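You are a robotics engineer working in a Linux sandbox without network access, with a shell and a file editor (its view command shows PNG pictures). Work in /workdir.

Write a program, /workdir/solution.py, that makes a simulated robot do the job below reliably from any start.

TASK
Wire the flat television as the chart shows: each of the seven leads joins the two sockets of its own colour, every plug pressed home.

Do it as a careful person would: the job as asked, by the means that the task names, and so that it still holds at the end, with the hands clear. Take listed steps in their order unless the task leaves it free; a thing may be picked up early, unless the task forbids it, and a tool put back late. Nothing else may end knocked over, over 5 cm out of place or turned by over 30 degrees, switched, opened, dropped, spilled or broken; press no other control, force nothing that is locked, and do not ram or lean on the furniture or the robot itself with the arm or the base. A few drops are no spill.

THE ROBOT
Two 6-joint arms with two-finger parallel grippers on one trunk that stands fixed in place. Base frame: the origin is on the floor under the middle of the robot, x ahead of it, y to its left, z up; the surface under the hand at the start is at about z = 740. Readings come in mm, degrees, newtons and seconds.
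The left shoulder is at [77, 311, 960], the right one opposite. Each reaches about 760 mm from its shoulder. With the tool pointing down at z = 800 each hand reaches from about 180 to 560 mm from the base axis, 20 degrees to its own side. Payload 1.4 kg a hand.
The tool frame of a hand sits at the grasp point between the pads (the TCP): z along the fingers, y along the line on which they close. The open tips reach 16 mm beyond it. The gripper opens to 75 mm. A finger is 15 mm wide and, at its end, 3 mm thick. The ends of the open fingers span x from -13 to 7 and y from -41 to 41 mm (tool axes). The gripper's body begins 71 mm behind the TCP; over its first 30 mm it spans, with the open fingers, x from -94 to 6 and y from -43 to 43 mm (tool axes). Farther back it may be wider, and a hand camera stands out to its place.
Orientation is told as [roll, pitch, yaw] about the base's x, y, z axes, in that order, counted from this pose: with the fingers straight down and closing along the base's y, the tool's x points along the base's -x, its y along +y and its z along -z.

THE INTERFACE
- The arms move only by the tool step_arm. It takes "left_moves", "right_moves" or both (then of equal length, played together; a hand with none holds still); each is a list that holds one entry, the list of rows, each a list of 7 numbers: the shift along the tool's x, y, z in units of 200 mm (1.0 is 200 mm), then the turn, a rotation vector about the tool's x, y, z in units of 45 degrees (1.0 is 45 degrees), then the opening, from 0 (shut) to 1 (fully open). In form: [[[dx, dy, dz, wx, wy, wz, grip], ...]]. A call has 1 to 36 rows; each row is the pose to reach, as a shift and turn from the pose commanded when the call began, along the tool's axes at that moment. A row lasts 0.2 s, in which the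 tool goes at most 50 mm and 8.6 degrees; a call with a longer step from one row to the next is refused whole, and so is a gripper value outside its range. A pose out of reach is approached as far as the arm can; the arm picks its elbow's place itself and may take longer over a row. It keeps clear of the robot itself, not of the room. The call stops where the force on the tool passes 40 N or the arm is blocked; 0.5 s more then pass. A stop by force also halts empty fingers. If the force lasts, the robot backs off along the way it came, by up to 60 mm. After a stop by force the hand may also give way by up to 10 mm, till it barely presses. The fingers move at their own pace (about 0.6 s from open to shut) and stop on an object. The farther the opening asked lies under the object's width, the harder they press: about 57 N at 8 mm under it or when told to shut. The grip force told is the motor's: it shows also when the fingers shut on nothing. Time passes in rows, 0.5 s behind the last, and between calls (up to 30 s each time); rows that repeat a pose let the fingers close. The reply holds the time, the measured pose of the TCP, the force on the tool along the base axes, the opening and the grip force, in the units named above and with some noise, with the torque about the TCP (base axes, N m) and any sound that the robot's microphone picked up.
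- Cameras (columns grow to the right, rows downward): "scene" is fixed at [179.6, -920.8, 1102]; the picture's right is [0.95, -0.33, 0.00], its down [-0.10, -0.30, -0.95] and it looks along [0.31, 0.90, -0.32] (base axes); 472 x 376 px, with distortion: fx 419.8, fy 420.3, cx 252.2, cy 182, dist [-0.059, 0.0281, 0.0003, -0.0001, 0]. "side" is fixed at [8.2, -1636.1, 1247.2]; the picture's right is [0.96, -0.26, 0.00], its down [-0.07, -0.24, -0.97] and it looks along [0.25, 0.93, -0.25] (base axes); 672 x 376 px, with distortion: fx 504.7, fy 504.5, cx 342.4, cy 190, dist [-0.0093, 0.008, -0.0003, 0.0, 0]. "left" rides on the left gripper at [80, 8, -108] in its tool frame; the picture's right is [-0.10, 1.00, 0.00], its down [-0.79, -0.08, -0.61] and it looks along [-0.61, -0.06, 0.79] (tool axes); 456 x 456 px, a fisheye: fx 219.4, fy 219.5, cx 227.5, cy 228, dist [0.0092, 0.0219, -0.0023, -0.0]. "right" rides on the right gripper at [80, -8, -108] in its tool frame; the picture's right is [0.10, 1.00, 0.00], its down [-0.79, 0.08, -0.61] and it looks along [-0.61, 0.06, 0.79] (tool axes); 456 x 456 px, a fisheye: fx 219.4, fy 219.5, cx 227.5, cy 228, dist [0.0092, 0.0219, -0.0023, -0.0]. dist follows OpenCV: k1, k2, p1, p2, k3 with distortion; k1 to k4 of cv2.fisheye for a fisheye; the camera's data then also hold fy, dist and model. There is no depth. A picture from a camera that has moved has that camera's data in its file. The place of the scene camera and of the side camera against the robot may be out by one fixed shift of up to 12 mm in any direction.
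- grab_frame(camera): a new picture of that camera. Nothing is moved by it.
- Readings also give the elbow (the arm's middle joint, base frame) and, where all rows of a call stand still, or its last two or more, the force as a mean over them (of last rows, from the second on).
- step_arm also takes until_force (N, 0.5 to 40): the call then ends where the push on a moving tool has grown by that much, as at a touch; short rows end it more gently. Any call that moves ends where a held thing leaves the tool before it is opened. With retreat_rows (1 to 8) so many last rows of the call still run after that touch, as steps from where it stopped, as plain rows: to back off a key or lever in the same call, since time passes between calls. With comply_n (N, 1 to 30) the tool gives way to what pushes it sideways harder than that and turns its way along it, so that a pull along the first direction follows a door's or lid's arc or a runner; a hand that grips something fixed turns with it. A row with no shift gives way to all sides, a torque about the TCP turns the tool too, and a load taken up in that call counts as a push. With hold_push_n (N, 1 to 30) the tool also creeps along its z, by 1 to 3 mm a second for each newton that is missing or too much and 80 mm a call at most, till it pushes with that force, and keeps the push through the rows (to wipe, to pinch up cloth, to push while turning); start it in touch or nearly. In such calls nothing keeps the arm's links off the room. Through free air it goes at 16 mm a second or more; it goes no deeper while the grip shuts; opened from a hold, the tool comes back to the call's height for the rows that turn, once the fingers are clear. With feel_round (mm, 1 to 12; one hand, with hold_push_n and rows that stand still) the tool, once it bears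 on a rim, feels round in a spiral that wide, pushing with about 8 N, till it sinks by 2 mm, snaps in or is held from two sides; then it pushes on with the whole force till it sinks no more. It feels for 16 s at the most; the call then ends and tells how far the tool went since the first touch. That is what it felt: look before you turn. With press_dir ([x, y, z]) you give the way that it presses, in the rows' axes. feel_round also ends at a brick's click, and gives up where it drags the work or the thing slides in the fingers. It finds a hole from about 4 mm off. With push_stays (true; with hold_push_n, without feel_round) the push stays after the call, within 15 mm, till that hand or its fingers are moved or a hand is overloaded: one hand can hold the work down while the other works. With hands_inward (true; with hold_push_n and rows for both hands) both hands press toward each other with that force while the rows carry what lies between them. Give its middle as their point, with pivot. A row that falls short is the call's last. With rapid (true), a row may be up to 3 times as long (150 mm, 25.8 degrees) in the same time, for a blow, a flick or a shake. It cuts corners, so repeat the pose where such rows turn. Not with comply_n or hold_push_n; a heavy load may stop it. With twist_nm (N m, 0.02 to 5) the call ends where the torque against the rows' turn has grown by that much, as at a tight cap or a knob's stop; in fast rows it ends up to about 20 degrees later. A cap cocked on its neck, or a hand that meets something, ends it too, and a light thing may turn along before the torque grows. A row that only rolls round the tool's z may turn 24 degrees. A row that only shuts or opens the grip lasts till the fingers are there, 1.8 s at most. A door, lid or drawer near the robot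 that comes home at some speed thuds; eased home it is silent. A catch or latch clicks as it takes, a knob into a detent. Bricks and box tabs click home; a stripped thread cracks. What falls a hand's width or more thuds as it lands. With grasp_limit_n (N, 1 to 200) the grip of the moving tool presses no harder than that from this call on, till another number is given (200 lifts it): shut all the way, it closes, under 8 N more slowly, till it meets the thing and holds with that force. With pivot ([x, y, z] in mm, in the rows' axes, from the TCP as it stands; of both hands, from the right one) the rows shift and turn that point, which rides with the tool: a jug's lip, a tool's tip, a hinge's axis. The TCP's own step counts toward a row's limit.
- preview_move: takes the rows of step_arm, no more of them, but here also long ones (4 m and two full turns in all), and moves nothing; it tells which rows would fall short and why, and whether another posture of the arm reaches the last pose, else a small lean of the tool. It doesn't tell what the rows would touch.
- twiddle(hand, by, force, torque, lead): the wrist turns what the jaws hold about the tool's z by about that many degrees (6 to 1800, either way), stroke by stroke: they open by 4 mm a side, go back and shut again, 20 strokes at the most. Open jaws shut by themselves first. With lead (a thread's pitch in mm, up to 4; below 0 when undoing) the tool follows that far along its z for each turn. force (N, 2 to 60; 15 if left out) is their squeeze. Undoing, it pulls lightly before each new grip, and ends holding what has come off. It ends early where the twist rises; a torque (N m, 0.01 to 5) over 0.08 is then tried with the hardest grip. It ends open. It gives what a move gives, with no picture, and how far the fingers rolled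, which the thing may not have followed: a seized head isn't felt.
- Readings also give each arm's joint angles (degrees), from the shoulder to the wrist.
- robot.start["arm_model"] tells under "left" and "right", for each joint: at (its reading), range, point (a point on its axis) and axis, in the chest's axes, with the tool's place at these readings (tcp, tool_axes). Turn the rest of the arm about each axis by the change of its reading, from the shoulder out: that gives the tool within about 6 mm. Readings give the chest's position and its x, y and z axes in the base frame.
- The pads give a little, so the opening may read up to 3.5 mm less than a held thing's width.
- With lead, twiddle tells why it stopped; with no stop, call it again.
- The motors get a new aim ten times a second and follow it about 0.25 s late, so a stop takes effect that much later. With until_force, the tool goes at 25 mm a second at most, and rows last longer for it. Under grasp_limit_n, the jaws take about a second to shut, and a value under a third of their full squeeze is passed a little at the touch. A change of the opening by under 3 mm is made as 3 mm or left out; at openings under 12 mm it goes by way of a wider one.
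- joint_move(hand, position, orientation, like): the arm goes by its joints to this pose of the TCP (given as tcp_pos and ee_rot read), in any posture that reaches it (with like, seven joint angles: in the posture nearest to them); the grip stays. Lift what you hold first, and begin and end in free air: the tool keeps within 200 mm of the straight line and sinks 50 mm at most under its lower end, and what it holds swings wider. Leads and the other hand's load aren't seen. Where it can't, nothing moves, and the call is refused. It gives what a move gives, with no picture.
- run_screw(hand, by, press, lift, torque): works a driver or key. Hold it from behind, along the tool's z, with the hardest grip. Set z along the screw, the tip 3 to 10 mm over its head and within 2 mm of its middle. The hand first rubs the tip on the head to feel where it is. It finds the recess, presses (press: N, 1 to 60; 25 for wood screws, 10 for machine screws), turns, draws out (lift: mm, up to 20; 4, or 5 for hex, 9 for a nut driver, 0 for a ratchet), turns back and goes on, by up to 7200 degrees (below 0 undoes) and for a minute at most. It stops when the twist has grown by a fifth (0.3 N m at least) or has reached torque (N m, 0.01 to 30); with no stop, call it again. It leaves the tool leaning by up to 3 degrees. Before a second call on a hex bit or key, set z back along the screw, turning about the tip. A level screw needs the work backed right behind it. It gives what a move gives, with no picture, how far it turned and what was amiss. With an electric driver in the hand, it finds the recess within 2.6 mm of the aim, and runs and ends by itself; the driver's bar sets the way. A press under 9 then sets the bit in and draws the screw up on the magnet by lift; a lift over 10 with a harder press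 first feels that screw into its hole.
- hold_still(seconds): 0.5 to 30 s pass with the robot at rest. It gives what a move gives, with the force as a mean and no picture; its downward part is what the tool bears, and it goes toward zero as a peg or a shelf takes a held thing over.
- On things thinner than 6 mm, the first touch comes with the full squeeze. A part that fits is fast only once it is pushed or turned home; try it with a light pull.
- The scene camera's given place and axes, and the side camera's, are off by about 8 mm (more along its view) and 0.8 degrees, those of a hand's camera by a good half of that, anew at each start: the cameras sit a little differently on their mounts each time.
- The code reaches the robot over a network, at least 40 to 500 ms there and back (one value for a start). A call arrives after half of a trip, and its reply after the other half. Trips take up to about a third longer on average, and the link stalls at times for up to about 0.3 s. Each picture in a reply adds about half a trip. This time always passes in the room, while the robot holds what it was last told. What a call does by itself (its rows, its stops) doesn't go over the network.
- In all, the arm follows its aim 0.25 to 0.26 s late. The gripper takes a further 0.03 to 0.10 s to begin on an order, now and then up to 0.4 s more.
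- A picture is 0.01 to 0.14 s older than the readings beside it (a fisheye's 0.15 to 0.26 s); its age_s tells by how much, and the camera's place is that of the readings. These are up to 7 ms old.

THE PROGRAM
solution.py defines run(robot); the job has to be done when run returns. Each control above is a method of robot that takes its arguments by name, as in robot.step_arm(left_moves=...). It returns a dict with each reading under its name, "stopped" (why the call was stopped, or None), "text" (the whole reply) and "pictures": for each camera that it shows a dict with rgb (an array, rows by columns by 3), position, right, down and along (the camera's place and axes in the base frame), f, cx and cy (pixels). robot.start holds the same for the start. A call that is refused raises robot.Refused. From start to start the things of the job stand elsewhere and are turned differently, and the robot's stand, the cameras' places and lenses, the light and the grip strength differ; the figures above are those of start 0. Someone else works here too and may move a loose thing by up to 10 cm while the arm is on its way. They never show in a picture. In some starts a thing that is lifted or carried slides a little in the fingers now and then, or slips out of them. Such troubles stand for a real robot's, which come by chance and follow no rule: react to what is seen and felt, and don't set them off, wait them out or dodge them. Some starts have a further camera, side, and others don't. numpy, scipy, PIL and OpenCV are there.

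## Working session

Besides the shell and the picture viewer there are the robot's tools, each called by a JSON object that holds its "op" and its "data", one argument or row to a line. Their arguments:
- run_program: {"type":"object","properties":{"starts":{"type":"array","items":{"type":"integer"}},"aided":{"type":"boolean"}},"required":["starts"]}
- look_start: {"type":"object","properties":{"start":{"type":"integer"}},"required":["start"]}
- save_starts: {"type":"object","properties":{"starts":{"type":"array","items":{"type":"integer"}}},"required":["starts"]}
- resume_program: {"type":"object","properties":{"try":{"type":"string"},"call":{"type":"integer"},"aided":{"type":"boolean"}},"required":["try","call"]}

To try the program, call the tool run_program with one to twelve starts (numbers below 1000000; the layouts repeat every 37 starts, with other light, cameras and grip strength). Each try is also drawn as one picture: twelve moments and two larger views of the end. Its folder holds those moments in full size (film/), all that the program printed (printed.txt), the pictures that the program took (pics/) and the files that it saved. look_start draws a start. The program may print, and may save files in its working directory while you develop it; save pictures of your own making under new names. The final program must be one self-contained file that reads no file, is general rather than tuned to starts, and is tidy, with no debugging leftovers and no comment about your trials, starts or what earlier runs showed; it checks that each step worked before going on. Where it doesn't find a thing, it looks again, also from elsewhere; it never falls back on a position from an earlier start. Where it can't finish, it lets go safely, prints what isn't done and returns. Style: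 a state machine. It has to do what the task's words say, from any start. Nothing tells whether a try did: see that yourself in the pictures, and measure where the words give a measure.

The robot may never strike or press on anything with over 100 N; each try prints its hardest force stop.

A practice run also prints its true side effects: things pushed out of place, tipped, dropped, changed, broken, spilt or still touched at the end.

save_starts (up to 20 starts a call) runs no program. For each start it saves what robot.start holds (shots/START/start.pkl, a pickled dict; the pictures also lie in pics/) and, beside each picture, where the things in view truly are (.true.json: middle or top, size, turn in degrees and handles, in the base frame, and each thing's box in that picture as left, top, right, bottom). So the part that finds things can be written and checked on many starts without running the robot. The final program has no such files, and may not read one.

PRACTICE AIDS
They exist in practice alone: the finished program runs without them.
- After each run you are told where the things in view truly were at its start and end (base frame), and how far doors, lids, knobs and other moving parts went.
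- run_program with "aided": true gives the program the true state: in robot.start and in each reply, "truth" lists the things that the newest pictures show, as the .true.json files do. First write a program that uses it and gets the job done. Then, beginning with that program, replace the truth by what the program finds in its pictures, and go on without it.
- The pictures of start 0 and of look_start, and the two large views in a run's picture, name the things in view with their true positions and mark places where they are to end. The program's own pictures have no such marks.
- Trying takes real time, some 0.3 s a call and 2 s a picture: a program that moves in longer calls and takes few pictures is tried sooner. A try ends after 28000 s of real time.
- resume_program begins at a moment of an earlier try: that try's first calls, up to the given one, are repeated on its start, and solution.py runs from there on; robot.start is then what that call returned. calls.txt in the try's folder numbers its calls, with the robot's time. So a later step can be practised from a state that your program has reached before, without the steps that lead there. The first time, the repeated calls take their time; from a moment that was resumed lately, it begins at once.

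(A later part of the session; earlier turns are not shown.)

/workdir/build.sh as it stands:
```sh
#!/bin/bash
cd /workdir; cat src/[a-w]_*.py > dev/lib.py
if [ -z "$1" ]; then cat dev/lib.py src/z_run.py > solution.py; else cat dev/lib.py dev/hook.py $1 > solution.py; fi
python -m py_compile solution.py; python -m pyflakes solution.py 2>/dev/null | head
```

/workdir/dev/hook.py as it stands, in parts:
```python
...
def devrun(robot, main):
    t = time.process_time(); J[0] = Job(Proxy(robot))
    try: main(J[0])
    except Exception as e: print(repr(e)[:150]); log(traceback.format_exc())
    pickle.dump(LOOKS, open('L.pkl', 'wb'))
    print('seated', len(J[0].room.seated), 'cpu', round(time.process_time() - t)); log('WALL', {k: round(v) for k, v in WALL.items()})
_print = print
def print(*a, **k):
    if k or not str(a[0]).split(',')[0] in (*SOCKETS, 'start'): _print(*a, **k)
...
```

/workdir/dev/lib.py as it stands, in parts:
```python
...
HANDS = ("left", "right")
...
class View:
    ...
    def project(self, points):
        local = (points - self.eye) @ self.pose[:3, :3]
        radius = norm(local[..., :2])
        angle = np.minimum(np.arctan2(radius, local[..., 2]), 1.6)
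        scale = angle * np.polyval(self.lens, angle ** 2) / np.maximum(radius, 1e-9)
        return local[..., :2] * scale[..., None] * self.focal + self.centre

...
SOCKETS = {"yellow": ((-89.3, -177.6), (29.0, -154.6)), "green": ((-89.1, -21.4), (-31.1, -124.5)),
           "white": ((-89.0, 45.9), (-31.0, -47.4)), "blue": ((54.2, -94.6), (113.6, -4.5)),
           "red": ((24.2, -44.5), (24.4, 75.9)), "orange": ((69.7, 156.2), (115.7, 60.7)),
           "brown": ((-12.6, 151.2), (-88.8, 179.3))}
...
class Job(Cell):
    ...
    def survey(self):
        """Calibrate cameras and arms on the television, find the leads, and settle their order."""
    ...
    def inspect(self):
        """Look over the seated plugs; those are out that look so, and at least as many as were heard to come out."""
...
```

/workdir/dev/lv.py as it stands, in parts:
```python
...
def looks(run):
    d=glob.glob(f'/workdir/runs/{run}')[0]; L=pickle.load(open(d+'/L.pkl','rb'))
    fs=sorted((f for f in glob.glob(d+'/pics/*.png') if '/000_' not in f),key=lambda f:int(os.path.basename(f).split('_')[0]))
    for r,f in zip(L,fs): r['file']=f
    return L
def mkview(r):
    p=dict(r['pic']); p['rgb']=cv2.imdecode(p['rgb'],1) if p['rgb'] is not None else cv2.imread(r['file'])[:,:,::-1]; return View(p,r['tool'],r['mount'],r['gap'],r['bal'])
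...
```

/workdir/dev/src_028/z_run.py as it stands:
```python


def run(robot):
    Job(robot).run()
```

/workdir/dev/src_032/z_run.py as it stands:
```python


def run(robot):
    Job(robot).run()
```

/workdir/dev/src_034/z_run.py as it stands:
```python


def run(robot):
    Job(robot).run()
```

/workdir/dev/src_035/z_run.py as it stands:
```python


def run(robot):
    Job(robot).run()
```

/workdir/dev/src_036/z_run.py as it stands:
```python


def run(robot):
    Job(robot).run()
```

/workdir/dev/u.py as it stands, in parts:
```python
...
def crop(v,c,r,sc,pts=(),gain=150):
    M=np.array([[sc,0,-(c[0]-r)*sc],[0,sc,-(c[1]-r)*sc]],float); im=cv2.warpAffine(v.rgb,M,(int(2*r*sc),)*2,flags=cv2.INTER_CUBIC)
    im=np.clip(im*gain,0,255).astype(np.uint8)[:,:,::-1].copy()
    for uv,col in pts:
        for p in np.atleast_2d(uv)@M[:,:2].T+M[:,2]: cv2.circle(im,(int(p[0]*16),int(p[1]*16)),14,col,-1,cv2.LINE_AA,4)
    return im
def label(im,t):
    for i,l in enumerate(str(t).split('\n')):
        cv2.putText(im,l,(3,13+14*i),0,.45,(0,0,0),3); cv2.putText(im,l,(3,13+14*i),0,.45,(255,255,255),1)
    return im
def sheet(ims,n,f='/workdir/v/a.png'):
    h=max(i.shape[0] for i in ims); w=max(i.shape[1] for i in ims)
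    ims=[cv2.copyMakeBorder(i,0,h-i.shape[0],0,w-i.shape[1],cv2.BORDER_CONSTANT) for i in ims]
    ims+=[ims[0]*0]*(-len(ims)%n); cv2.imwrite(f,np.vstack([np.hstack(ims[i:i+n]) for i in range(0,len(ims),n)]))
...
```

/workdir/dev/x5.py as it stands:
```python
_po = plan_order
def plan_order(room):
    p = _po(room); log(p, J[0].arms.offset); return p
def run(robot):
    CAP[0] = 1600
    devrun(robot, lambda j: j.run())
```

{"op": "resume_program", "data": {
  "try": "036_start51",
  "call": 1034,
  "aided": true
}}

```text
start 51: the program crashed; ended at 2186 s after 0 calls; force stops 2, the hardest at 40 N; side effects: flat white b on the floor; picture: runs/037_start51/film.png
truly, at the start (base frame, mm): brown lead middle [376.0, -233.0, 744.0]; brown plug middle [266.0, -243.0, 748.0], turned -84.0 degrees; brown plug middle [486.0, -221.0, 748.0], turned -84.0 degrees; orange lead middle [525.0, 432.0, 745.0]; orange plug middle [405.0, 438.0, 748.0], turned -95.0 degrees; orange plug middle [645.0, 438.0, 748.0], turned -82.0 degrees; red lead middle [531.0, -348.0, 744.0]; red plug middle [405.0, -327.0, 748.0], turned -100.0 degrees; red plug middle [657.0, -370.0, 748.0], turned -100.0 degrees; blue lead middle [407.0, 345.0, 744.0]; blue plug middle [285.0, 349.0, 748.0], turned -92.0 degrees; blue plug middle [528.0, 340.0, 748.0], turned -92.0 degrees; yellow lead middle [498.0, 416.0, 744.0]; yellow plug middle [396.0, 358.0, 748.0], turned -84.0 degrees; yellow plug middle [541.0, 525.0, 748.0], turned -6.0 degrees; white lead middle [543.0, -142.0, 744.0]
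truly, at the end (base frame, mm): brown lead middle [318.0, 273.0, 820.0]; brown plug middle [282.0, 260.0, 786.0], turned 4.0 degrees; brown plug middle [360.0, 237.0, 786.0], turned 2.0 degrees; orange lead middle [471.0, 213.0, 845.0]; orange plug middle [441.0, 247.0, 786.0], turned 5.0 degrees; orange plug middle [493.0, 156.0, 786.0], turned -178.0 degrees; red lead middle [383.0, 105.0, 838.0]; red plug middle [409.0, 45.0, 786.0], turned -178.0 degrees; red plug middle [401.0, 165.0, 786.0], turned -176.0 degrees; blue lead middle [445.0, 52.0, 833.0]; blue plug middle [495.0, 91.0, 786.0], turned 2.0 degrees; blue plug middle [442.0, -4.0, 786.0], turned -178.0 degrees; yellow lead middle [352.0, -79.0, 811.0]; yellow plug middle [421.0, -65.0, 786.0], turned 4.0 degrees; yellow plug middle [299.0, -84.0, 787.0], turned -1.0 degrees; white lead middle [118.0, -230.0, 33.0]
Traceback (most recent call last):
  File "solution.py", line 2466, in run
    devrun(robot, main)
    ~~~~~~^^^^^^^^^^^^^
  File "solution.py", line 2435, in devrun
    t = time.process_time(); J[0] = Job(Proxy(robot))
                                    ~~~^^^^^^^^^^^^^^
  File "solution.py", line 1694, in __init__
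    super().__init__(robot)
    ~~~~~~~~~~~~~~~~^^^^^^^
  File "solution.py", line 1393, in __init__
    self.arms, self.room = Arms(robot), Room()
                           ~~~~^^^^^^^
  File "solution.py", line 1272, in __init__
    self.mount = {hand: inv(read_pose(robot.start, hand)) @ picture_pose(robot.start["pictures"][hand])
                                                                         ~~~~~~~~~~~~~~~~~~~~~~~^^^^^^
KeyError: 'right'
```

```bash
cd /workdir/dev && python - <<'E'
from lv import *
L=looks('036_start51'); ims=[]
for r in L:
    if r['n']>=1000:
        T=[t for t in r['truth'] or [] if t['name']=='yellow plug' and t['centre'][0]<330]
        if T: print(r['n'],r['state'],{k:T[0][k] for k in ('centre','yaw','tilt')})
for r in L:
    if r['n'] in (1004,1007,1019,1034,1036,1039,1047,1056):
        v=mkview(r); c=v.project(np.array([[299.,-84,790]]))[0]
        ims.append(label(crop(v,c,40,3.7,[],150),str(r['n'])))
sheet(ims,4)
E
```

```text
1004 fetch {'centre': [304.0, -95.0, 785.0], 'yaw': 4.0, 'tilt': 0}
1007 fetch {'centre': [304.0, -95.0, 785.0], 'yaw': 4.0, 'tilt': 0}
1009 fetch {'centre': [305.0, -95.0, 786.0], 'yaw': 3.0, 'tilt': 1}
1011 fetch {'centre': [305.0, -96.0, 786.0], 'yaw': 4.0, 'tilt': 2}
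1013 fetch {'centre': [305.0, -96.0, 786.0], 'yaw': 4.0, 'tilt': 2}
1015 fetch {'centre': [305.0, -96.0, 786.0], 'yaw': 4.0, 'tilt': 2}
1017 fetch {'centre': [305.0, -96.0, 786.0], 'yaw': 4.0, 'tilt': 2}
1019 fetch {'centre': [305.0, -96.0, 786.0], 'yaw': 4.0, 'tilt': 2}
1030 inspect {'centre': [299.0, -84.0, 787.0], 'yaw': -1.0, 'tilt': 90}
1031 inspect {'centre': [299.0, -84.0, 787.0], 'yaw': -1.0, 'tilt': 90}
1033 inspect {'centre': [299.0, -84.0, 787.0], 'yaw': -1.0, 'tilt': 90}
1034 inspect {'centre': [299.0, -84.0, 787.0], 'yaw': -1.0, 'tilt': 90}
1036 fetch {'centre': [299.0, -84.0, 787.0], 'yaw': -1.0, 'tilt': 90}
1039 fetch {'centre': [299.0, -84.0, 787.0], 'yaw': -1.0, 'tilt': 90}
1042 fetch {'centre': [299.0, -84.0, 787.0], 'yaw': -1.0, 'tilt': 90}
1044 fetch {'centre': [299.0, -84.0, 787.0], 'yaw': -1.0, 'tilt': 90}
1046 fetch {'centre': [299.0, -84.0, 787.0], 'yaw': -1.0, 'tilt': 90}
1052 inspect {'centre': [299.0, -84.0, 787.0], 'yaw': -1.0, 'tilt': 90}
1053 inspect {'centre': [299.0, -84.0, 787.0], 'yaw': -1.0, 'tilt': 90}
1055 inspect {'centre': [299.0, -84.0, 787.0], 'yaw': -1.0, 'tilt': 90}
1056 inspect {'centre': [299.0, -84.0, 787.0], 'yaw': -1.0, 'tilt': 90}
```

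View /workdir/v/a.png

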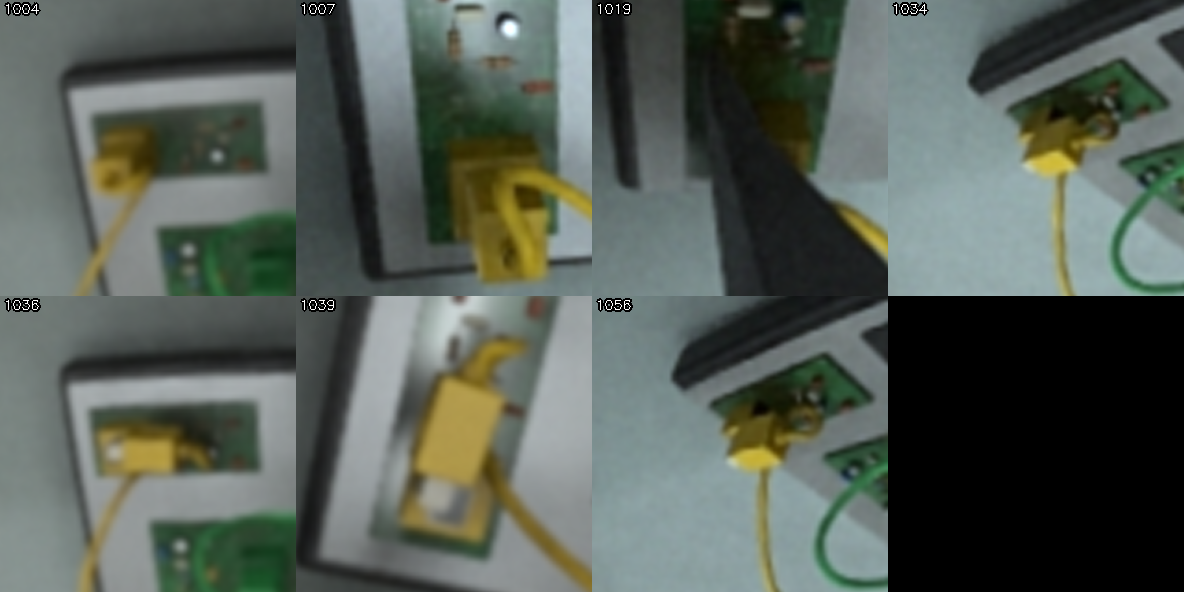

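```bash
cd /workdir && cat > dev/x6.py <<'E'
def run(robot):
    def main(j):
        j.survey(); j.room.seated = {(c, i) for c in SOCKETS for i in (0, 1) if c != 'white'}; j.arms.plugs_home = 11
        j.inspect(); _print(sorted(j.room.seated))
    r = robot.hold_still(seconds=1)
    r['pictures'] = {h: robot.grab_frame(camera=h)['pictures'][h] for h in HANDS}
    robot.start = r
    devrun(robot, main)
E
./build.sh dev/x6.py
```

```text
(no output)
```

{"op": "resume_program", "data": {
  "try": "036_start51",
  "call": 1034,
  "aided": true
}}

```text
start 51: the program ran to its end; ended at 2249 s after 29 calls; force stops 0; side effects: flat white b on the floor; picture: runs/038_start51/film.png
truly, at the start (base frame, mm): brown lead middle [376.0, -233.0, 744.0]; brown plug middle [266.0, -243.0, 748.0], turned -84.0 degrees; brown plug middle [486.0, -221.0, 748.0], turned -84.0 degrees; orange lead middle [525.0, 432.0, 745.0]; orange plug middle [405.0, 438.0, 748.0], turned -95.0 degrees; orange plug middle [645.0, 438.0, 748.0], turned -82.0 degrees; red lead middle [531.0, -348.0, 744.0]; red plug middle [405.0, -327.0, 748.0], turned -100.0 degrees; red plug middle [657.0, -370.0, 748.0], turned -100.0 degrees; blue lead middle [407.0, 345.0, 744.0]; blue plug middle [285.0, 349.0, 748.0], turned -92.0 degrees; blue plug middle [528.0, 340.0, 748.0], turned -92.0 degrees; yellow lead middle [498.0, 416.0, 744.0]; yellow plug middle [396.0, 358.0, 748.0], turned -84.0 degrees; yellow plug middle [541.0, 525.0, 748.0], turned -6.0 degrees; white lead middle [543.0, -142.0, 744.0]
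truly, at the end (base frame, mm): brown lead middle [318.0, 273.0, 820.0]; brown plug middle [282.0, 260.0, 786.0], turned 4.0 degrees; brown plug middle [360.0, 237.0, 786.0], turned 2.0 degrees; orange lead middle [471.0, 213.0, 845.0]; orange plug middle [441.0, 247.0, 786.0], turned 5.0 degrees; orange plug middle [493.0, 156.0, 786.0], turned -178.0 degrees; red lead middle [383.0, 105.0, 838.0]; red plug middle [409.0, 45.0, 786.0], turned -178.0 degrees; red plug middle [401.0, 165.0, 786.0], turned -176.0 degrees; blue lead middle [445.0, 52.0, 833.0]; blue plug middle [495.0, 91.0, 786.0], turned 2.0 degrees; blue plug middle [442.0, -4.0, 786.0], turned -178.0 degrees; yellow lead middle [352.0, -79.0, 811.0]; yellow plug middle [421.0, -65.0, 786.0], turned 4.0 degrees; yellow plug middle [299.0, -84.0, 787.0], turned -1.0 degrees; green lead middle [323.0, -10.0, 813.0]
Setback('the television was not seen well enough')
seated 0 cpu 17
```

```bash
cd /workdir && ls runs | tail -2; grep "RATED\|Trace\|Error" runs/038_start51/log.txt | cut -c1-300
```

```text
037_start51
038_start51
2249.2 #26 Traceback (most recent call last):
```

```bash
cd /workdir && cut -c1-140 runs/038_start51/log.txt | grep -v opt | head -20; grep " tv " runs/036_start51/log.txt | head -10 | cut -c1-120; grep -m1 "array" runs/036_start51/log.txt | cut -c1-300
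```

```text
2187.5 #0 SURVEY None None   {}
2192.0 #3   grip left 75.0 gap 74.6 z [ 297.2  429.5 1019.8]
2194.3 #5   grip right 75.0 gap 74.6 z [ 301.2 -432.1 1020.9]
2200.1 #8    tv 0.62 [380.9  97.9 779.7   1.5   0.9   2.2]
2204.8 #10    tv 0.65 [390.3  82.7 779.8  -0.5   0.1   2.1]
2210.1 #12    tv 0.64 [386.1  88.1 778.    0.3   0.2   2.8]
2216.4 #14    tv 0.65 [388.9  80.6 780.2  -0.9  -0.6   3.1]
2220.8 #16    tv 0.61 [388.7  84.5 778.8  -0.3   0.2   4. ]
2227.7 #18    tv 0.53 [388.   78.  778.3  -1.7  -0.2   5.2]
2232.0 #20    tv 0.56 [387.7  82.1 778.5  -1.4  -0.3   5.4]
2237.8 #22    tv 0.51 [379.7  81.4 777.6  -1.1   0.8   5.8]
2244.4 #24    tv 0.6 [387.7  86.9 779.7  -0.8  -0.7   6. ]
2249.2 #26    tv 0.56 [388.3  87.1 778.4  -0.5  -1.2   5. ]
2249.2 #26 SETBACK the television was not seen well enough
2249.2 #26 Traceback (most recent call last):
  File "solution.py", line 2436, in devrun
    try: main(J[0])
         ~~~~^^^^^^
  File "solution.py", line 2464, in main
    j.survey(); j.room.seated = {(c, i) for c in SOCKETS for i in (0, 1) if c != 'white'}; j.arms.plugs_home = 11
  12.0 #8    tv 0.92 [378.6  97.9 779.4   1.7   1.    2.1]
  16.9 #10    tv 0.92 [389.1  79.  780.5  -0.7  -0.5   1.6]
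  21.8 #12    tv 0.89 [384.9  86.4 777.4   0.7   0.3   4.2]
  28.3 #14    tv 0.89 [385.9  82.  779.9  -0.9  -0.1   3.8]
  32.8 #16    tv 0.89 [386.2  83.8 779.   -0.2   0.4   4.1]
  40.2 #18    tv 0.83 [382.9  77.8 778.3  -2.    0.1   4.9]
  44.8 #20    tv 0.84 [392.7  90.3 779.6   0.5  -0.2   5. ]
  49.9 #22    tv 0.9 [385.3  86.2 779.    0.3   0.6   4.2]
  56.9 #24    tv 0.84 [387.4  92.3 781.1   0.2  -0.6   4.6]
  62.1 #26    tv 0.82 [390.1  92.5 783.5   0.9  -1.3   3.7]
  78.9 #32 ['red', 'brown', 'white', 'green', 'blue', 'yellow', 'orange'] {'left': array([-0.2, -0.4,  0.4, -1.2,  0.1,  1.5]), 'right': array([-0.2, -0.5,  0.9, -1.2, -0.3,  1.8])}
```

```bash
cd /workdir && sed -i '1i _ft2 = find_tv\ndef find_tv(view, *a):\n    p, f = _ft2(view, *a); return p, f + 0.2 * (STATE[0] == "survey")' dev/x6.py && ./build.sh dev/x6.py
```

```text
(no output)
```

{"op": "resume_program", "data": {
  "try": "036_start51",
  "call": 1034,
  "aided": true
}}

```text
start 51: the program ran to its end; ended at 2303 s after 59 calls; force stops 0; side effects: flat white b on the floor; picture: runs/039_start51/film.png
truly, at the start (base frame, mm): brown lead middle [376.0, -233.0, 744.0]; brown plug middle [266.0, -243.0, 748.0], turned -84.0 degrees; brown plug middle [486.0, -221.0, 748.0], turned -84.0 degrees; orange lead middle [525.0, 432.0, 745.0]; orange plug middle [405.0, 438.0, 748.0], turned -95.0 degrees; orange plug middle [645.0, 438.0, 748.0], turned -82.0 degrees; red lead middle [531.0, -348.0, 744.0]; red plug middle [405.0, -327.0, 748.0], turned -100.0 degrees; red plug middle [657.0, -370.0, 748.0], turned -100.0 degrees; blue lead middle [407.0, 345.0, 744.0]; blue plug middle [285.0, 349.0, 748.0], turned -92.0 degrees; blue plug middle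 [528.0, 340.0, 748.0], turned -92.0 degrees; yellow lead middle [498.0, 416.0, 744.0]; yellow plug middle [396.0, 358.0, 748.0], turned -84.0 degrees; yellow plug middle [541.0, 525.0, 748.0], turned -6.0 degrees; white lead middle [543.0, -142.0, 744.0]
truly, at the end (base frame, mm): brown lead middle [318.0, 273.0, 820.0]; brown plug middle [282.0, 260.0, 786.0], turned 4.0 degrees; brown plug middle [360.0, 237.0, 786.0], turned 2.0 degrees; orange lead middle [471.0, 213.0, 845.0]; orange plug middle [441.0, 247.0, 786.0], turned 5.0 degrees; orange plug middle [493.0, 156.0, 786.0], turned -178.0 degrees; red lead middle [383.0, 105.0, 838.0]; red plug middle [409.0, 45.0, 786.0], turned -178.0 degrees; red plug middle [401.0, 165.0, 786.0], turned -176.0 degrees; blue lead middle [445.0, 52.0, 833.0]; blue plug middle [495.0, 91.0, 786.0], turned 2.0 degrees; blue plug middle [442.0, -4.0, 786.0], turned -178.0 degrees; yellow lead middle [352.0, -79.0, 811.0]; yellow plug middle [421.0, -65.0, 786.0], turned 4.0 degrees; yellow plug middle [299.0, -84.0, 787.0], turned -1.0 degrees; green lead middle [323.0, -10.0, 813.0]
[('blue', 0), ('blue', 1), ('brown', 0), ('brown', 1), ('green', 0), ('green', 1), ('orange', 0), ('orange', 1), ('red', 0), ('red', 1), ('yellow', 1)]
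seated 11 cpu 36
```

```bash
cd /workdir && grep "RATED\|Trace\|Error" runs/039_start51/log.txt | cut -c1-300
```

```text
2302.8 #56  RATED 11 yel0:0.06/2 bro1:0.80/2 bro0:0.81/4 red1:0.86/7 gre1:0.86/4 yel1:0.93/4 ora1:0.97/4 blu0:0.99/5 blu1:1.00/4 gre0:1.06/6 red0:1.06/8 ora0:1.11/4
```

```bash
cd /workdir && ./build.sh dev/x5.py && awk 'length>120' src/*.py | wc -l
```

```text
0
```

{"op": "run_program", "data": {
  "starts": [45,51,54,40,76,78,80,82,85,88,91,93],
  "aided": true
}}

```text
start 45: the program ran to its end; ended at 1881 s after 958 calls; force stops 2, the hardest at 40 N; side effects: none; picture: runs/040_start45/film.png
truly, at the start (base frame, mm): brown lead middle [375.0, -212.0, 744.0]; brown plug middle [281.0, -154.0, 748.0], turned -122.0 degrees; brown plug middle [469.0, -271.0, 748.0], turned -122.0 degrees; orange lead middle [510.0, 512.0, 744.0]; orange plug middle [391.0, 533.0, 748.0], turned -100.0 degrees; orange plug middle [629.0, 491.0, 748.0], turned -100.0 degrees; red lead middle [464.0, -290.0, 744.0]; red plug middle [339.0, -317.0, 748.0], turned -78.0 degrees; red plug middle [589.0, -264.0, 748.0], turned -78.0 degrees; blue lead middle [397.0, 357.0, 744.0]; blue plug middle [275.0, 352.0, 748.0], turned -89.0 degrees; blue plug middle [518.0, 356.0, 748.0], turned -94.0 degrees; yellow lead middle [463.0, 356.0, 744.0]; yellow plug middle [342.0, 315.0, 748.0], turned -73.0 degrees; yellow plug middle [583.0, 402.0, 748.0], turned -68.0 degrees; white lead middle [533.0, -209.0, 744.0]
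truly, at the end (base frame, mm): brown lead middle [442.0, 271.0, 813.0]; brown plug middle [487.0, 244.0, 786.0], turned -177.0 degrees; brown plug middle [410.0, 270.0, 786.0], turned -177.0 degrees; orange lead middle [578.0, 205.0, 800.0]; orange plug middle [568.0, 251.0, 786.0], turned -177.0 degrees; orange plug middle [616.0, 157.0, 786.0], turned 2.0 degrees; red lead middle [534.0, 112.0, 846.0]; red plug middle [528.0, 50.0, 786.0], turned 179.0 degrees; red plug middle [525.0, 170.0, 786.0], turned 2.0 degrees; blue lead middle [614.0, 38.0, 831.0]; blue plug middle [616.0, 92.0, 786.0], turned 180.0 degrees; blue plug middle [559.0, -1.0, 786.0], turned -180.0 degrees; yellow lead middle [475.0, -103.0, 819.0]; yellow plug middle [417.0, -86.0, 786.0], turned -178.0 degrees; yellow plug middle [535.0, -61.0, 786.0], turned -177.0 degrees; white lead middle [450.0, 114.0, 801.0]
All seven leads are wired.
seated 14 cpu 225

start 51: the program ran to its end; ended at 1363 s after 686 calls; force stops 1, the hardest at 40 N; side effects: none; picture: runs/040_start51/film.png
truly, at the start (base frame, mm): brown lead middle [376.0, -233.0, 744.0]; brown plug middle [266.0, -243.0, 748.0], turned -84.0 degrees; brown plug middle [486.0, -221.0, 748.0], turned -84.0 degrees; orange lead middle [525.0, 432.0, 745.0]; orange plug middle [405.0, 438.0, 748.0], turned -95.0 degrees; orange plug middle [645.0, 438.0, 748.0], turned -82.0 degrees; red lead middle [531.0, -348.0, 744.0]; red plug middle [405.0, -327.0, 748.0], turned -100.0 degrees; red plug middle [657.0, -370.0, 748.0], turned -100.0 degrees; blue lead middle [407.0, 345.0, 744.0]; blue plug middle [285.0, 349.0, 748.0], turned -92.0 degrees; blue plug middle [528.0, 340.0, 748.0],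 turned -92.0 degrees; yellow lead middle [498.0, 416.0, 744.0]; yellow plug middle [396.0, 358.0, 748.0], turned -84.0 degrees; yellow plug middle [541.0, 525.0, 748.0], turned -6.0 degrees; white lead middle [543.0, -142.0, 744.0]
truly, at the end (base frame, mm): brown lead middle [320.0, 275.0, 821.0]; brown plug middle [280.0, 261.0, 786.0], turned 3.0 degrees; brown plug middle [358.0, 237.0, 786.0], turned 3.0 degrees; orange lead middle [460.0, 182.0, 829.0]; orange plug middle [440.0, 246.0, 786.0], turned -176.0 degrees; orange plug middle [491.0, 154.0, 786.0], turned 5.0 degrees; red lead middle [381.0, 103.0, 837.0]; red plug middle [406.0, 44.0, 786.0], turned -178.0 degrees; red plug middle [399.0, 164.0, 786.0], turned -177.0 degrees; blue lead middle [453.0, 39.0, 841.0]; blue plug middle [493.0, 90.0, 786.0], turned 4.0 degrees; blue plug middle [439.0, -4.0, 786.0], turned 2.0 degrees; yellow lead middle [339.0, -63.0, 811.0]; yellow plug middle [418.0, -65.0, 786.0], turned 4.0 degrees; yellow plug middle [301.0, -94.0, 786.0], turned -177.0 degrees; white lead middle [310.0, 64.0, 822.0]
All seven leads are wired.
seated 14 cpu 179

start 54: the program ran to its end; ended at 1452 s after 729 calls; force stops 0; side effects: none; picture: runs/040_start54/film.png
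truly, at the start (base frame, mm): brown lead middle [413.0, -343.0, 744.0]; brown plug middle [306.0, -314.0, 748.0], turned -106.0 degrees; brown plug middle [520.0, -370.0, 748.0], turned -102.0 degrees; orange lead middle [425.0, 330.0, 744.0]; orange plug middle [305.0, 344.0, 748.0], turned -97.0 degrees; orange plug middle [544.0, 315.0, 748.0], turned -97.0 degrees; red lead middle [519.0, -385.0, 744.0]; red plug middle [396.0, -350.0, 748.0], turned -109.0 degrees; red plug middle [644.0, -411.0, 748.0], turned -101.0 degrees; blue lead middle [525.0, 237.0, 744.0]; blue plug middle [404.0, 246.0, 748.0], turned -98.0 degrees; blue plug middle [647.0, 239.0, 748.0], turned -88.0 degrees; yellow lead middle [543.0, 250.0, 745.0]; yellow plug middle [424.0, 295.0, 748.0], turned -107.0 degrees; yellow plug middle [658.0, 193.0, 748.0], turned -120.0 degrees; white lead middle [512.0, -309.0, 744.0]
truly, at the end (base frame, mm): brown lead middle [406.0, 199.0, 812.0]; brown plug middle [444.0, 160.0, 786.0], turned 178.0 degrees; brown plug middle [369.0, 191.0, 786.0], turned 179.0 degrees; orange lead middle [552.0, 124.0, 829.0]; orange plug middle [526.0, 162.0, 786.0], turned 177.0 degrees; orange plug middle [568.0, 65.0, 786.0], turned 176.0 degrees; red lead middle [481.0, 43.0, 802.0]; red plug middle [477.0, 84.0, 786.0], turned 177.0 degrees; red plug middle [472.0, -36.0, 786.0], turned 178.0 degrees; blue lead middle [540.0, -39.0, 843.0]; blue plug middle [563.0, 0.0, 786.0], turned 178.0 degrees; blue plug middle [500.0, -88.0, 786.0], turned 177.0 degrees; yellow lead middle [406.0, -126.0, 823.0]; yellow plug middle [472.0, -147.0, 786.0], turned -1.0 degrees; yellow plug middle [354.0, -164.0, 786.0], turned 176.0 degrees; white lead middle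 [367.0, 10.0, 817.0]
All seven leads are wired.
seated 14 cpu 203

start 40: the program ran to its end; ended at 1499 s after 786 calls; force stops 0; side effects: none; picture: runs/040_start40/film.png
truly, at the start (base frame, mm): brown lead middle [314.0, -205.0, 744.0]; brown plug middle [206.0, -185.0, 748.0], turned -100.0 degrees; brown plug middle [423.0, -224.0, 748.0], turned -100.0 degrees; orange lead middle [319.0, 539.0, 744.0]; orange plug middle [198.0, 542.0, 748.0], turned -92.0 degrees; orange plug middle [440.0, 535.0, 748.0], turned -92.0 degrees; red lead middle [508.0, -277.0, 744.0]; red plug middle [380.0, -278.0, 748.0], turned -90.0 degrees; red plug middle [636.0, -276.0, 748.0], turned -90.0 degrees; blue lead middle [301.0, 358.0, 744.0]; blue plug middle [180.0, 354.0, 748.0], turned -88.0 degrees; blue plug middle [423.0, 362.0, 748.0], turned -88.0 degrees; yellow lead middle [338.0, 382.0, 744.0]; yellow plug middle [210.0, 389.0, 748.0], turned -93.0 degrees; yellow plug middle [466.0, 374.0, 748.0], turned -93.0 degrees; white lead middle [393.0, -183.0, 744.0]
truly, at the end (base frame, mm): brown lead middle [331.0, 280.0, 815.0]; brown plug middle [374.0, 263.0, 786.0], turned 179.0 degrees; brown plug middle [299.0, 294.0, 786.0], turned 178.0 degrees; orange lead middle [473.0, 202.0, 823.0]; orange plug middle [456.0, 265.0, 786.0], turned -1.0 degrees; orange plug middle [499.0, 168.0, 786.0], turned -2.0 degrees; red lead middle [390.0, 132.0, 843.0]; red plug middle [404.0, 67.0, 786.0], turned 176.0 degrees; red plug middle [408.0, 188.0, 786.0], turned 178.0 degrees; blue lead middle [446.0, 68.0, 839.0]; blue plug middle [495.0, 105.0, 786.0], turned -3.0 degrees; blue plug middle [432.0, 16.0, 786.0], turned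 -3.0 degrees; yellow lead middle [326.0, -51.0, 809.0]; yellow plug middle [405.0, -43.0, 786.0], turned 178.0 degrees; yellow plug middle [287.0, -61.0, 786.0], turned -2.0 degrees; white lead middle [302.0, 109.0, 821.0]
All seven leads are wired.
seated 14 cpu 216

start 76: the program ran to its end; ended at 1616 s after 705 calls; force stops 1, the hardest at 40 N; side effects: none; picture: runs/040_start76/film.png
truly, at the start (base frame, mm): brown lead middle [291.0, -249.0, 744.0]; brown plug middle [195.0, -192.0, 748.0], turned -123.0 degrees; brown plug middle [387.0, -302.0, 748.0], turned -120.0 degrees; orange lead middle [419.0, 484.0, 744.0]; orange plug middle [304.0, 448.0, 748.0], turned -72.0 degrees; orange plug middle [534.0, 521.0, 748.0], turned -73.0 degrees; red lead middle [423.0, -359.0, 744.0]; red plug middle [299.0, -326.0, 748.0], turned -105.0 degrees; red plug middle [546.0, -392.0, 748.0], turned -105.0 degrees; blue lead middle [393.0, 283.0, 744.0]; blue plug middle [271.0, 285.0, 748.0], turned -91.0 degrees; blue plug middle [514.0, 280.0, 748.0], turned -91.0 degrees; yellow lead middle [327.0, 366.0, 744.0]; yellow plug middle [200.0, 376.0, 748.0], turned -94.0 degrees; yellow plug middle [455.0, 357.0, 748.0], turned -94.0 degrees; white lead middle [367.0, -230.0, 744.0]
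truly, at the end (base frame, mm): brown lead middle [360.0, 187.0, 804.0]; brown plug middle [399.0, 164.0, 786.0], turned -178.0 degrees; brown plug middle [323.0, 191.0, 786.0], turned -178.0 degrees; orange lead middle [491.0, 112.0, 822.0]; orange plug middle [481.0, 170.0, 786.0], turned 1.0 degrees; orange plug middle [528.0, 75.0, 786.0], turned -1.0 degrees; red lead middle [439.0, 33.0, 849.0]; red plug middle [438.0, -31.0, 786.0], turned 1.0 degrees; red plug middle [437.0, 90.0, 786.0], turned 1.0 degrees; blue lead middle [505.0, -40.0, 845.0]; blue plug middle [527.0, 11.0, 786.0], turned -180.0 degrees; blue plug middle [468.0, -80.0, 786.0], turned 179.0 degrees; yellow lead middle [366.0, -147.0, 808.0]; yellow plug middle [444.0, -141.0, 786.0], turned 2.0 degrees; yellow plug middle [326.0, -164.0, 786.0], turned 0.0 degrees; white lead middle [359.0, 35.0, 806.0]
All seven leads are wired.
seated 14 cpu 170

start 78: the program ran to its end; ended at 1670 s after 835 calls; force stops 1, the hardest at 40 N; side effects: none; picture: runs/040_start78/film.png
truly, at the start (base frame, mm): brown lead middle [494.0, -366.0, 744.0]; brown plug middle [384.0, -377.0, 748.0], turned -84.0 degrees; brown plug middle [604.0, -354.0, 748.0], turned -84.0 degrees; orange lead middle [408.0, 375.0, 744.0]; orange plug middle [297.0, 327.0, 748.0], turned -66.0 degrees; orange plug middle [518.0, 424.0, 748.0], turned -66.0 degrees; red lead middle [600.0, -383.0, 744.0]; red plug middle [472.0, -375.0, 748.0], turned -93.0 degrees; red plug middle [728.0, -390.0, 748.0], turned -93.0 degrees; blue lead middle [506.0, 258.0, 744.0]; blue plug middle [384.0, 263.0, 748.0], turned -93.0 degrees; blue plug middle [627.0, 252.0, 748.0], turned -93.0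 degrees; yellow lead middle [508.0, 301.0, 744.0]; yellow plug middle [380.0, 311.0, 748.0], turned -100.0 degrees; yellow plug middle [637.0, 297.0, 748.0], turned -95.0 degrees; white lead middle [417.0, -255.0, 744.0]
truly, at the end (base frame, mm): brown lead middle [390.0, 147.0, 834.0]; brown plug middle [434.0, 150.0, 786.0], turned 172.0 degrees; brown plug middle [362.0, 187.0, 786.0], turned -7.0 degrees; orange lead middle [539.0, 96.0, 836.0]; orange plug middle [516.0, 144.0, 786.0], turned 171.0 degrees; orange plug middle [549.0, 44.0, 786.0], turned 170.0 degrees; red lead middle [468.0, 8.0, 804.0]; red plug middle [444.0, -48.0, 786.0], turned 172.0 degrees; red plug middle [460.0, 70.0, 786.0], turned 170.0 degrees; blue lead middle [484.0, -61.0, 829.0]; blue plug middle [538.0, -21.0, 786.0], turned -6.0 degrees; blue plug middle [467.0, -102.0, 786.0], turned 172.0 degrees; yellow lead middle [361.0, -139.0, 804.0]; yellow plug middle [434.0, -158.0, 786.0], turned -6.0 degrees; yellow plug middle [314.0, -165.0, 786.0], turned 174.0 degrees; white lead middle [351.0, 14.0, 815.0]
All seven leads are wired.
seated 14 cpu 224

start 80: the program ran to its end; ended at 1461 s after 661 calls; force stops 1, the hardest at 40 N; side effects: none; picture: runs/040_start80/film.png
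truly, at the start (base frame, mm): brown lead middle [479.0, -205.0, 745.0]; brown plug middle [389.0, -269.0, 748.0], turned -52.0 degrees; brown plug middle [572.0, -145.0, 748.0], turned -60.0 degrees; orange lead middle [313.0, 423.0, 745.0]; orange plug middle [201.0, 378.0, 748.0], turned -68.0 degrees; orange plug middle [425.0, 468.0, 748.0], turned -68.0 degrees; red lead middle [418.0, -351.0, 744.0]; red plug middle [300.0, -302.0, 748.0], turned -112.0 degrees; red plug middle [536.0, -399.0, 748.0], turned -112.0 degrees; blue lead middle [352.0, 309.0, 744.0]; blue plug middle [231.0, 300.0, 748.0], turned -86.0 degrees; blue plug middle [474.0, 318.0, 748.0], turned -86.0 degrees; yellow lead middle [424.0, 355.0, 744.0]; yellow plug middle [298.0, 335.0, 748.0], turned -81.0 degrees; yellow plug middle [551.0, 376.0, 748.0], turned -81.0 degrees; white lead middle [345.0, -244.0, 743.0]
truly, at the end (base frame, mm): brown lead middle [280.0, 169.0, 837.0]; brown plug middle [330.0, 175.0, 786.0], turned 9.0 degrees; brown plug middle [251.0, 190.0, 786.0], turned 9.0 degrees; orange lead middle [421.0, 154.0, 800.0]; orange plug middle [410.0, 195.0, 786.0], turned 11.0 degrees; orange plug middle [472.0, 110.0, 786.0], turned -170.0 degrees; red lead middle [389.0, 53.0, 849.0]; red plug middle [400.0, -11.0, 786.0], turned 11.0 degrees; red plug middle [379.0, 109.0, 786.0], turned 12.0 degrees; blue lead middle [470.0, -7.0, 845.0]; blue plug middle [481.0, 45.0, 786.0], turned -169.0 degrees; blue plug middle [438.0, -54.0, 786.0], turned -170.0 degrees; yellow lead middle [351.0, -130.0, 799.0]; yellow plug middle [423.0, -118.0, 786.0], turned 11.0 degrees; yellow plug middle [311.0, -160.0, 786.0], turned 11.0 degrees; white lead middle [308.0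, 18.0, 848.0]
All seven leads are wired.
seated 14 cpu 184

start 82: the program ran to its end; ended at 1577 s after 833 calls; force stops 1, the hardest at 40 N; side effects: none; picture: runs/040_start82/film.png
truly, at the start (base frame, mm): brown lead middle [375.0, -212.0, 744.0]; brown plug middle [281.0, -154.0, 748.0], turned -122.0 degrees; brown plug middle [469.0, -271.0, 748.0], turned -122.0 degrees; orange lead middle [510.0, 512.0, 744.0]; orange plug middle [391.0, 533.0, 748.0], turned -100.0 degrees; orange plug middle [629.0, 491.0, 748.0], turned -100.0 degrees; red lead middle [464.0, -290.0, 744.0]; red plug middle [339.0, -317.0, 748.0], turned -78.0 degrees; red plug middle [589.0, -264.0, 748.0], turned -78.0 degrees; blue lead middle [397.0, 357.0, 744.0]; blue plug middle [275.0, 352.0, 748.0], turned -89.0 degrees; blue plug middle [518.0, 356.0, 748.0], turned -94.0 degrees; yellow lead middle [463.0, 356.0, 744.0]; yellow plug middle [342.0, 315.0, 748.0], turned -73.0 degrees; yellow plug middle [583.0, 402.0, 748.0], turned -68.0 degrees; white lead middle [533.0, -209.0, 744.0]
truly, at the end (base frame, mm): brown lead middle [450.0, 245.0, 834.0]; brown plug middle [415.0, 270.0, 786.0], turned 1.0 degrees; brown plug middle [492.0, 242.0, 786.0], turned 2.0 degrees; orange lead middle [581.0, 199.0, 841.0]; orange plug middle [574.0, 248.0, 786.0], turned -178.0 degrees; orange plug middle [620.0, 154.0, 786.0], turned 2.0 degrees; red lead middle [555.0, 101.0, 836.0]; red plug middle [530.0, 48.0, 786.0], turned -178.0 degrees; red plug middle [529.0, 167.0, 786.0], turned 2.0 degrees; blue lead middle [611.0, 34.0, 835.0]; blue plug middle [619.0, 89.0, 786.0], turned -180.0 degrees; blue plug middle [561.0, -2.0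, 786.0], turned -179.0 degrees; yellow lead middle [476.0, -107.0, 822.0]; yellow plug middle [418.0, -86.0, 786.0], turned 2.0 degrees; yellow plug middle [536.0, -63.0, 786.0], turned 1.0 degrees; white lead middle [437.0, 98.0, 805.0]
All seven leads are wired.
seated 14 cpu 205

start 85: the program ran to its end; ended at 1778 s after 900 calls; force stops 1, the hardest at 40 N; side effects: none; picture: runs/040_start85/film.png
truly, at the start (base frame, mm): brown lead middle [567.0, -304.0, 744.0]; brown plug middle [461.0, -334.0, 748.0], turned -74.0 degrees; brown plug middle [674.0, -274.0, 748.0], turned -74.0 degrees; orange lead middle [568.0, 309.0, 744.0]; orange plug middle [448.0, 325.0, 748.0], turned -98.0 degrees; orange plug middle [688.0, 292.0, 748.0], turned -98.0 degrees; red lead middle [546.0, -378.0, 744.0]; red plug middle [429.0, -430.0, 748.0], turned -66.0 degrees; red plug middle [663.0, -326.0, 748.0], turned -66.0 degrees; blue lead middle [515.0, 269.0, 744.0]; blue plug middle [393.0, 267.0, 748.0], turned -90.0 degrees; blue plug middle [636.0, 271.0, 748.0], turned -90.0 degrees; yellow lead middle [417.0, 281.0, 745.0]; yellow plug middle [293.0, 312.0, 748.0], turned -99.0 degrees; yellow plug middle [536.0, 234.0, 748.0], turned -116.0 degrees; white lead middle [500.0, -275.0, 744.0]
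truly, at the end (base frame, mm): brown lead middle [441.0, 160.0, 826.0]; brown plug middle [489.0, 144.0, 786.0], turned 169.0 degrees; brown plug middle [421.0, 187.0, 786.0], turned -12.0 degrees; orange lead middle [581.0, 87.0, 800.0]; orange plug middle [571.0, 132.0, 786.0], turned 166.0 degrees; orange plug middle [596.0, 29.0, 786.0], turned -11.0 degrees; red lead middle [494.0, 7.0, 846.0]; red plug middle [485.0, -54.0, 786.0], turned 170.0 degrees; red plug middle [510.0, 63.0, 786.0], turned -12.0 degrees; blue lead middle [528.0, -58.0, 834.0]; blue plug middle [581.0, -33.0, 786.0], turned -14.0 degrees; blue plug middle [504.0, -110.0, 786.0], turned -12.0 degrees; yellow lead middle [397.0, -162.0, 819.0]; yellow plug middle [467.0, -163.0, 786.0], turned -11.0 degrees; yellow plug middle [347.0, -161.0, 786.0], turned -13.0 degrees; white lead middle [430.0, 23.0, 821.0]
All seven leads are wired.
seated 14 cpu 222

start 88: the program ran to its end; ended at 1474 s after 717 calls; force stops 1, the hardest at 40 N; side effects: none; picture: runs/040_start88/film.png
truly, at the start (base frame, mm): brown lead middle [376.0, -233.0, 744.0]; brown plug middle [266.0, -243.0, 748.0], turned -84.0 degrees; brown plug middle [486.0, -221.0, 748.0], turned -84.0 degrees; orange lead middle [525.0, 432.0, 745.0]; orange plug middle [405.0, 438.0, 748.0], turned -95.0 degrees; orange plug middle [645.0, 438.0, 748.0], turned -82.0 degrees; red lead middle [531.0, -348.0, 744.0]; red plug middle [405.0, -327.0, 748.0], turned -100.0 degrees; red plug middle [657.0, -370.0, 748.0], turned -100.0 degrees; blue lead middle [407.0, 345.0, 744.0]; blue plug middle [285.0, 349.0, 748.0], turned -92.0 degrees; blue plug middle [528.0, 340.0, 748.0], turned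 -92.0 degrees; yellow lead middle [498.0, 416.0, 744.0]; yellow plug middle [396.0, 358.0, 748.0], turned -84.0 degrees; yellow plug middle [541.0, 525.0, 748.0], turned -6.0 degrees; white lead middle [543.0, -142.0, 744.0]
truly, at the end (base frame, mm): brown lead middle [320.0, 274.0, 819.0]; brown plug middle [280.0, 261.0, 786.0], turned 2.0 degrees; brown plug middle [358.0, 237.0, 786.0], turned 3.0 degrees; orange lead middle [473.0, 205.0, 838.0]; orange plug middle [440.0, 246.0, 786.0], turned 5.0 degrees; orange plug middle [491.0, 154.0, 786.0], turned 4.0 degrees; red lead middle [385.0, 102.0, 840.0]; red plug middle [406.0, 44.0, 786.0], turned -178.0 degrees; red plug middle [399.0, 165.0, 786.0], turned -176.0 degrees; blue lead middle [456.0, 40.0, 843.0]; blue plug middle [493.0, 90.0, 786.0], turned 3.0 degrees; blue plug middle [439.0, -4.0, 786.0], turned 1.0 degrees; yellow lead middle [340.0, -82.0, 806.0]; yellow plug middle [417.0, -65.0, 786.0], turned 4.0 degrees; yellow plug middle [301.0, -95.0, 786.0], turned 4.0 degrees; white lead middle [336.0, 87.0, 805.0]
All seven leads are wired.
seated 14 cpu 200

start 91: the program ran to its end; ended at 1604 s after 812 calls; force stops 2, the hardest at 40 N; side effects: none; picture: runs/040_start91/film.png
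truly, at the start (base frame, mm): brown lead middle [413.0, -343.0, 744.0]; brown plug middle [306.0, -314.0, 748.0], turned -106.0 degrees; brown plug middle [520.0, -370.0, 748.0], turned -102.0 degrees; orange lead middle [425.0, 330.0, 744.0]; orange plug middle [305.0, 344.0, 748.0], turned -97.0 degrees; orange plug middle [544.0, 315.0, 748.0], turned -97.0 degrees; red lead middle [519.0, -385.0, 744.0]; red plug middle [396.0, -350.0, 748.0], turned -109.0 degrees; red plug middle [644.0, -411.0, 748.0], turned -101.0 degrees; blue lead middle [525.0, 237.0, 744.0]; blue plug middle [404.0, 246.0, 748.0], turned -98.0 degrees; blue plug middle [647.0, 239.0, 748.0], turned -88.0 degrees; yellow lead middle [543.0, 250.0, 745.0]; yellow plug middle [424.0, 295.0, 748.0], turned -107.0 degrees; yellow plug middle [658.0, 193.0, 748.0], turned -120.0 degrees; white lead middle [512.0, -309.0, 744.0]
truly, at the end (base frame, mm): brown lead middle [403.0, 200.0, 818.0]; brown plug middle [444.0, 160.0, 786.0], turned 178.0 degrees; brown plug middle [369.0, 191.0, 786.0], turned 179.0 degrees; orange lead middle [545.0, 96.0, 821.0]; orange plug middle [526.0, 161.0, 786.0], turned -4.0 degrees; orange plug middle [568.0, 65.0, 786.0], turned -4.0 degrees; red lead middle [483.0, 44.0, 802.0]; red plug middle [477.0, 84.0, 786.0], turned 178.0 degrees; red plug middle [472.0, -35.0, 786.0], turned 178.0 degrees; blue lead middle [539.0, -38.0, 843.0]; blue plug middle [563.0, 0.0, 786.0], turned 176.0 degrees; blue plug middle [500.0, -88.0, 786.0], turned 176.0 degrees; yellow lead middle [411.0, -168.0, 831.0]; yellow plug middle [473.0, -147.0, 786.0], turned -1.0 degrees; yellow plug middle [353.0, -164.0, 786.0], turned 176.0 degrees; white lead middle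 [370.0, 2.0, 832.0]
All seven leads are wired.
seated 14 cpu 222

start 93: the program ran to its end; ended at 1629 s after 728 calls; force stops 2, the hardest at 40 N; side effects: none; picture: runs/040_start93/film.png
truly, at the start (base frame, mm): brown lead middle [558.0, -278.0, 744.0]; brown plug middle [448.0, -288.0, 748.0], turned -85.0 degrees; brown plug middle [668.0, -269.0, 748.0], turned -86.0 degrees; orange lead middle [441.0, 460.0, 744.0]; orange plug middle [324.0, 432.0, 748.0], turned -77.0 degrees; orange plug middle [559.0, 488.0, 748.0], turned -77.0 degrees; red lead middle [448.0, -298.0, 744.0]; red plug middle [320.0, -308.0, 748.0], turned -85.0 degrees; red plug middle [576.0, -287.0, 748.0], turned -86.0 degrees; blue lead middle [460.0, 300.0, 744.0]; blue plug middle [339.0, 286.0, 748.0], turned -83.0 degrees; blue plug middle [581.0, 314.0, 748.0], turned -84.0 degrees; yellow lead middle [457.0, 389.0, 744.0]; yellow plug middle [338.0, 341.0, 748.0], turned -67.0 degrees; yellow plug middle [576.0, 436.0, 748.0], turned -68.0 degrees; white lead middle [472.0, -222.0, 744.0]
truly, at the end (base frame, mm): brown lead middle [334.0, 187.0, 826.0]; brown plug middle [387.0, 187.0, 786.0], turned 177.0 degrees; brown plug middle [312.0, 217.0, 786.0], turned 179.0 degrees; orange lead middle [484.0, 138.0, 843.0]; orange plug middle [469.0, 189.0, 786.0], turned -1.0 degrees; orange plug middle [511.0, 91.0, 786.0], turned -3.0 degrees; red lead middle [418.0, 49.0, 849.0]; red plug middle [416.0, -10.0, 786.0], turned -2.0 degrees; red plug middle [421.0, 111.0, 786.0], turned 0.0 degrees; blue lead middle [462.0, -19.0, 841.0]; blue plug middle [507.0, 27.0, 786.0], turned -3.0 degrees; blue plug middle [444.0, -60.0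, 786.0], turned -4.0 degrees; yellow lead middle [344.0, -110.0, 806.0]; yellow plug middle [417.0, -119.0, 786.0], turned -1.0 degrees; yellow plug middle [298.0, -137.0, 786.0], turned 177.0 degrees; white lead middle [318.0, 31.0, 839.0]
All seven leads are wired.
seated 14 cpu 201
```

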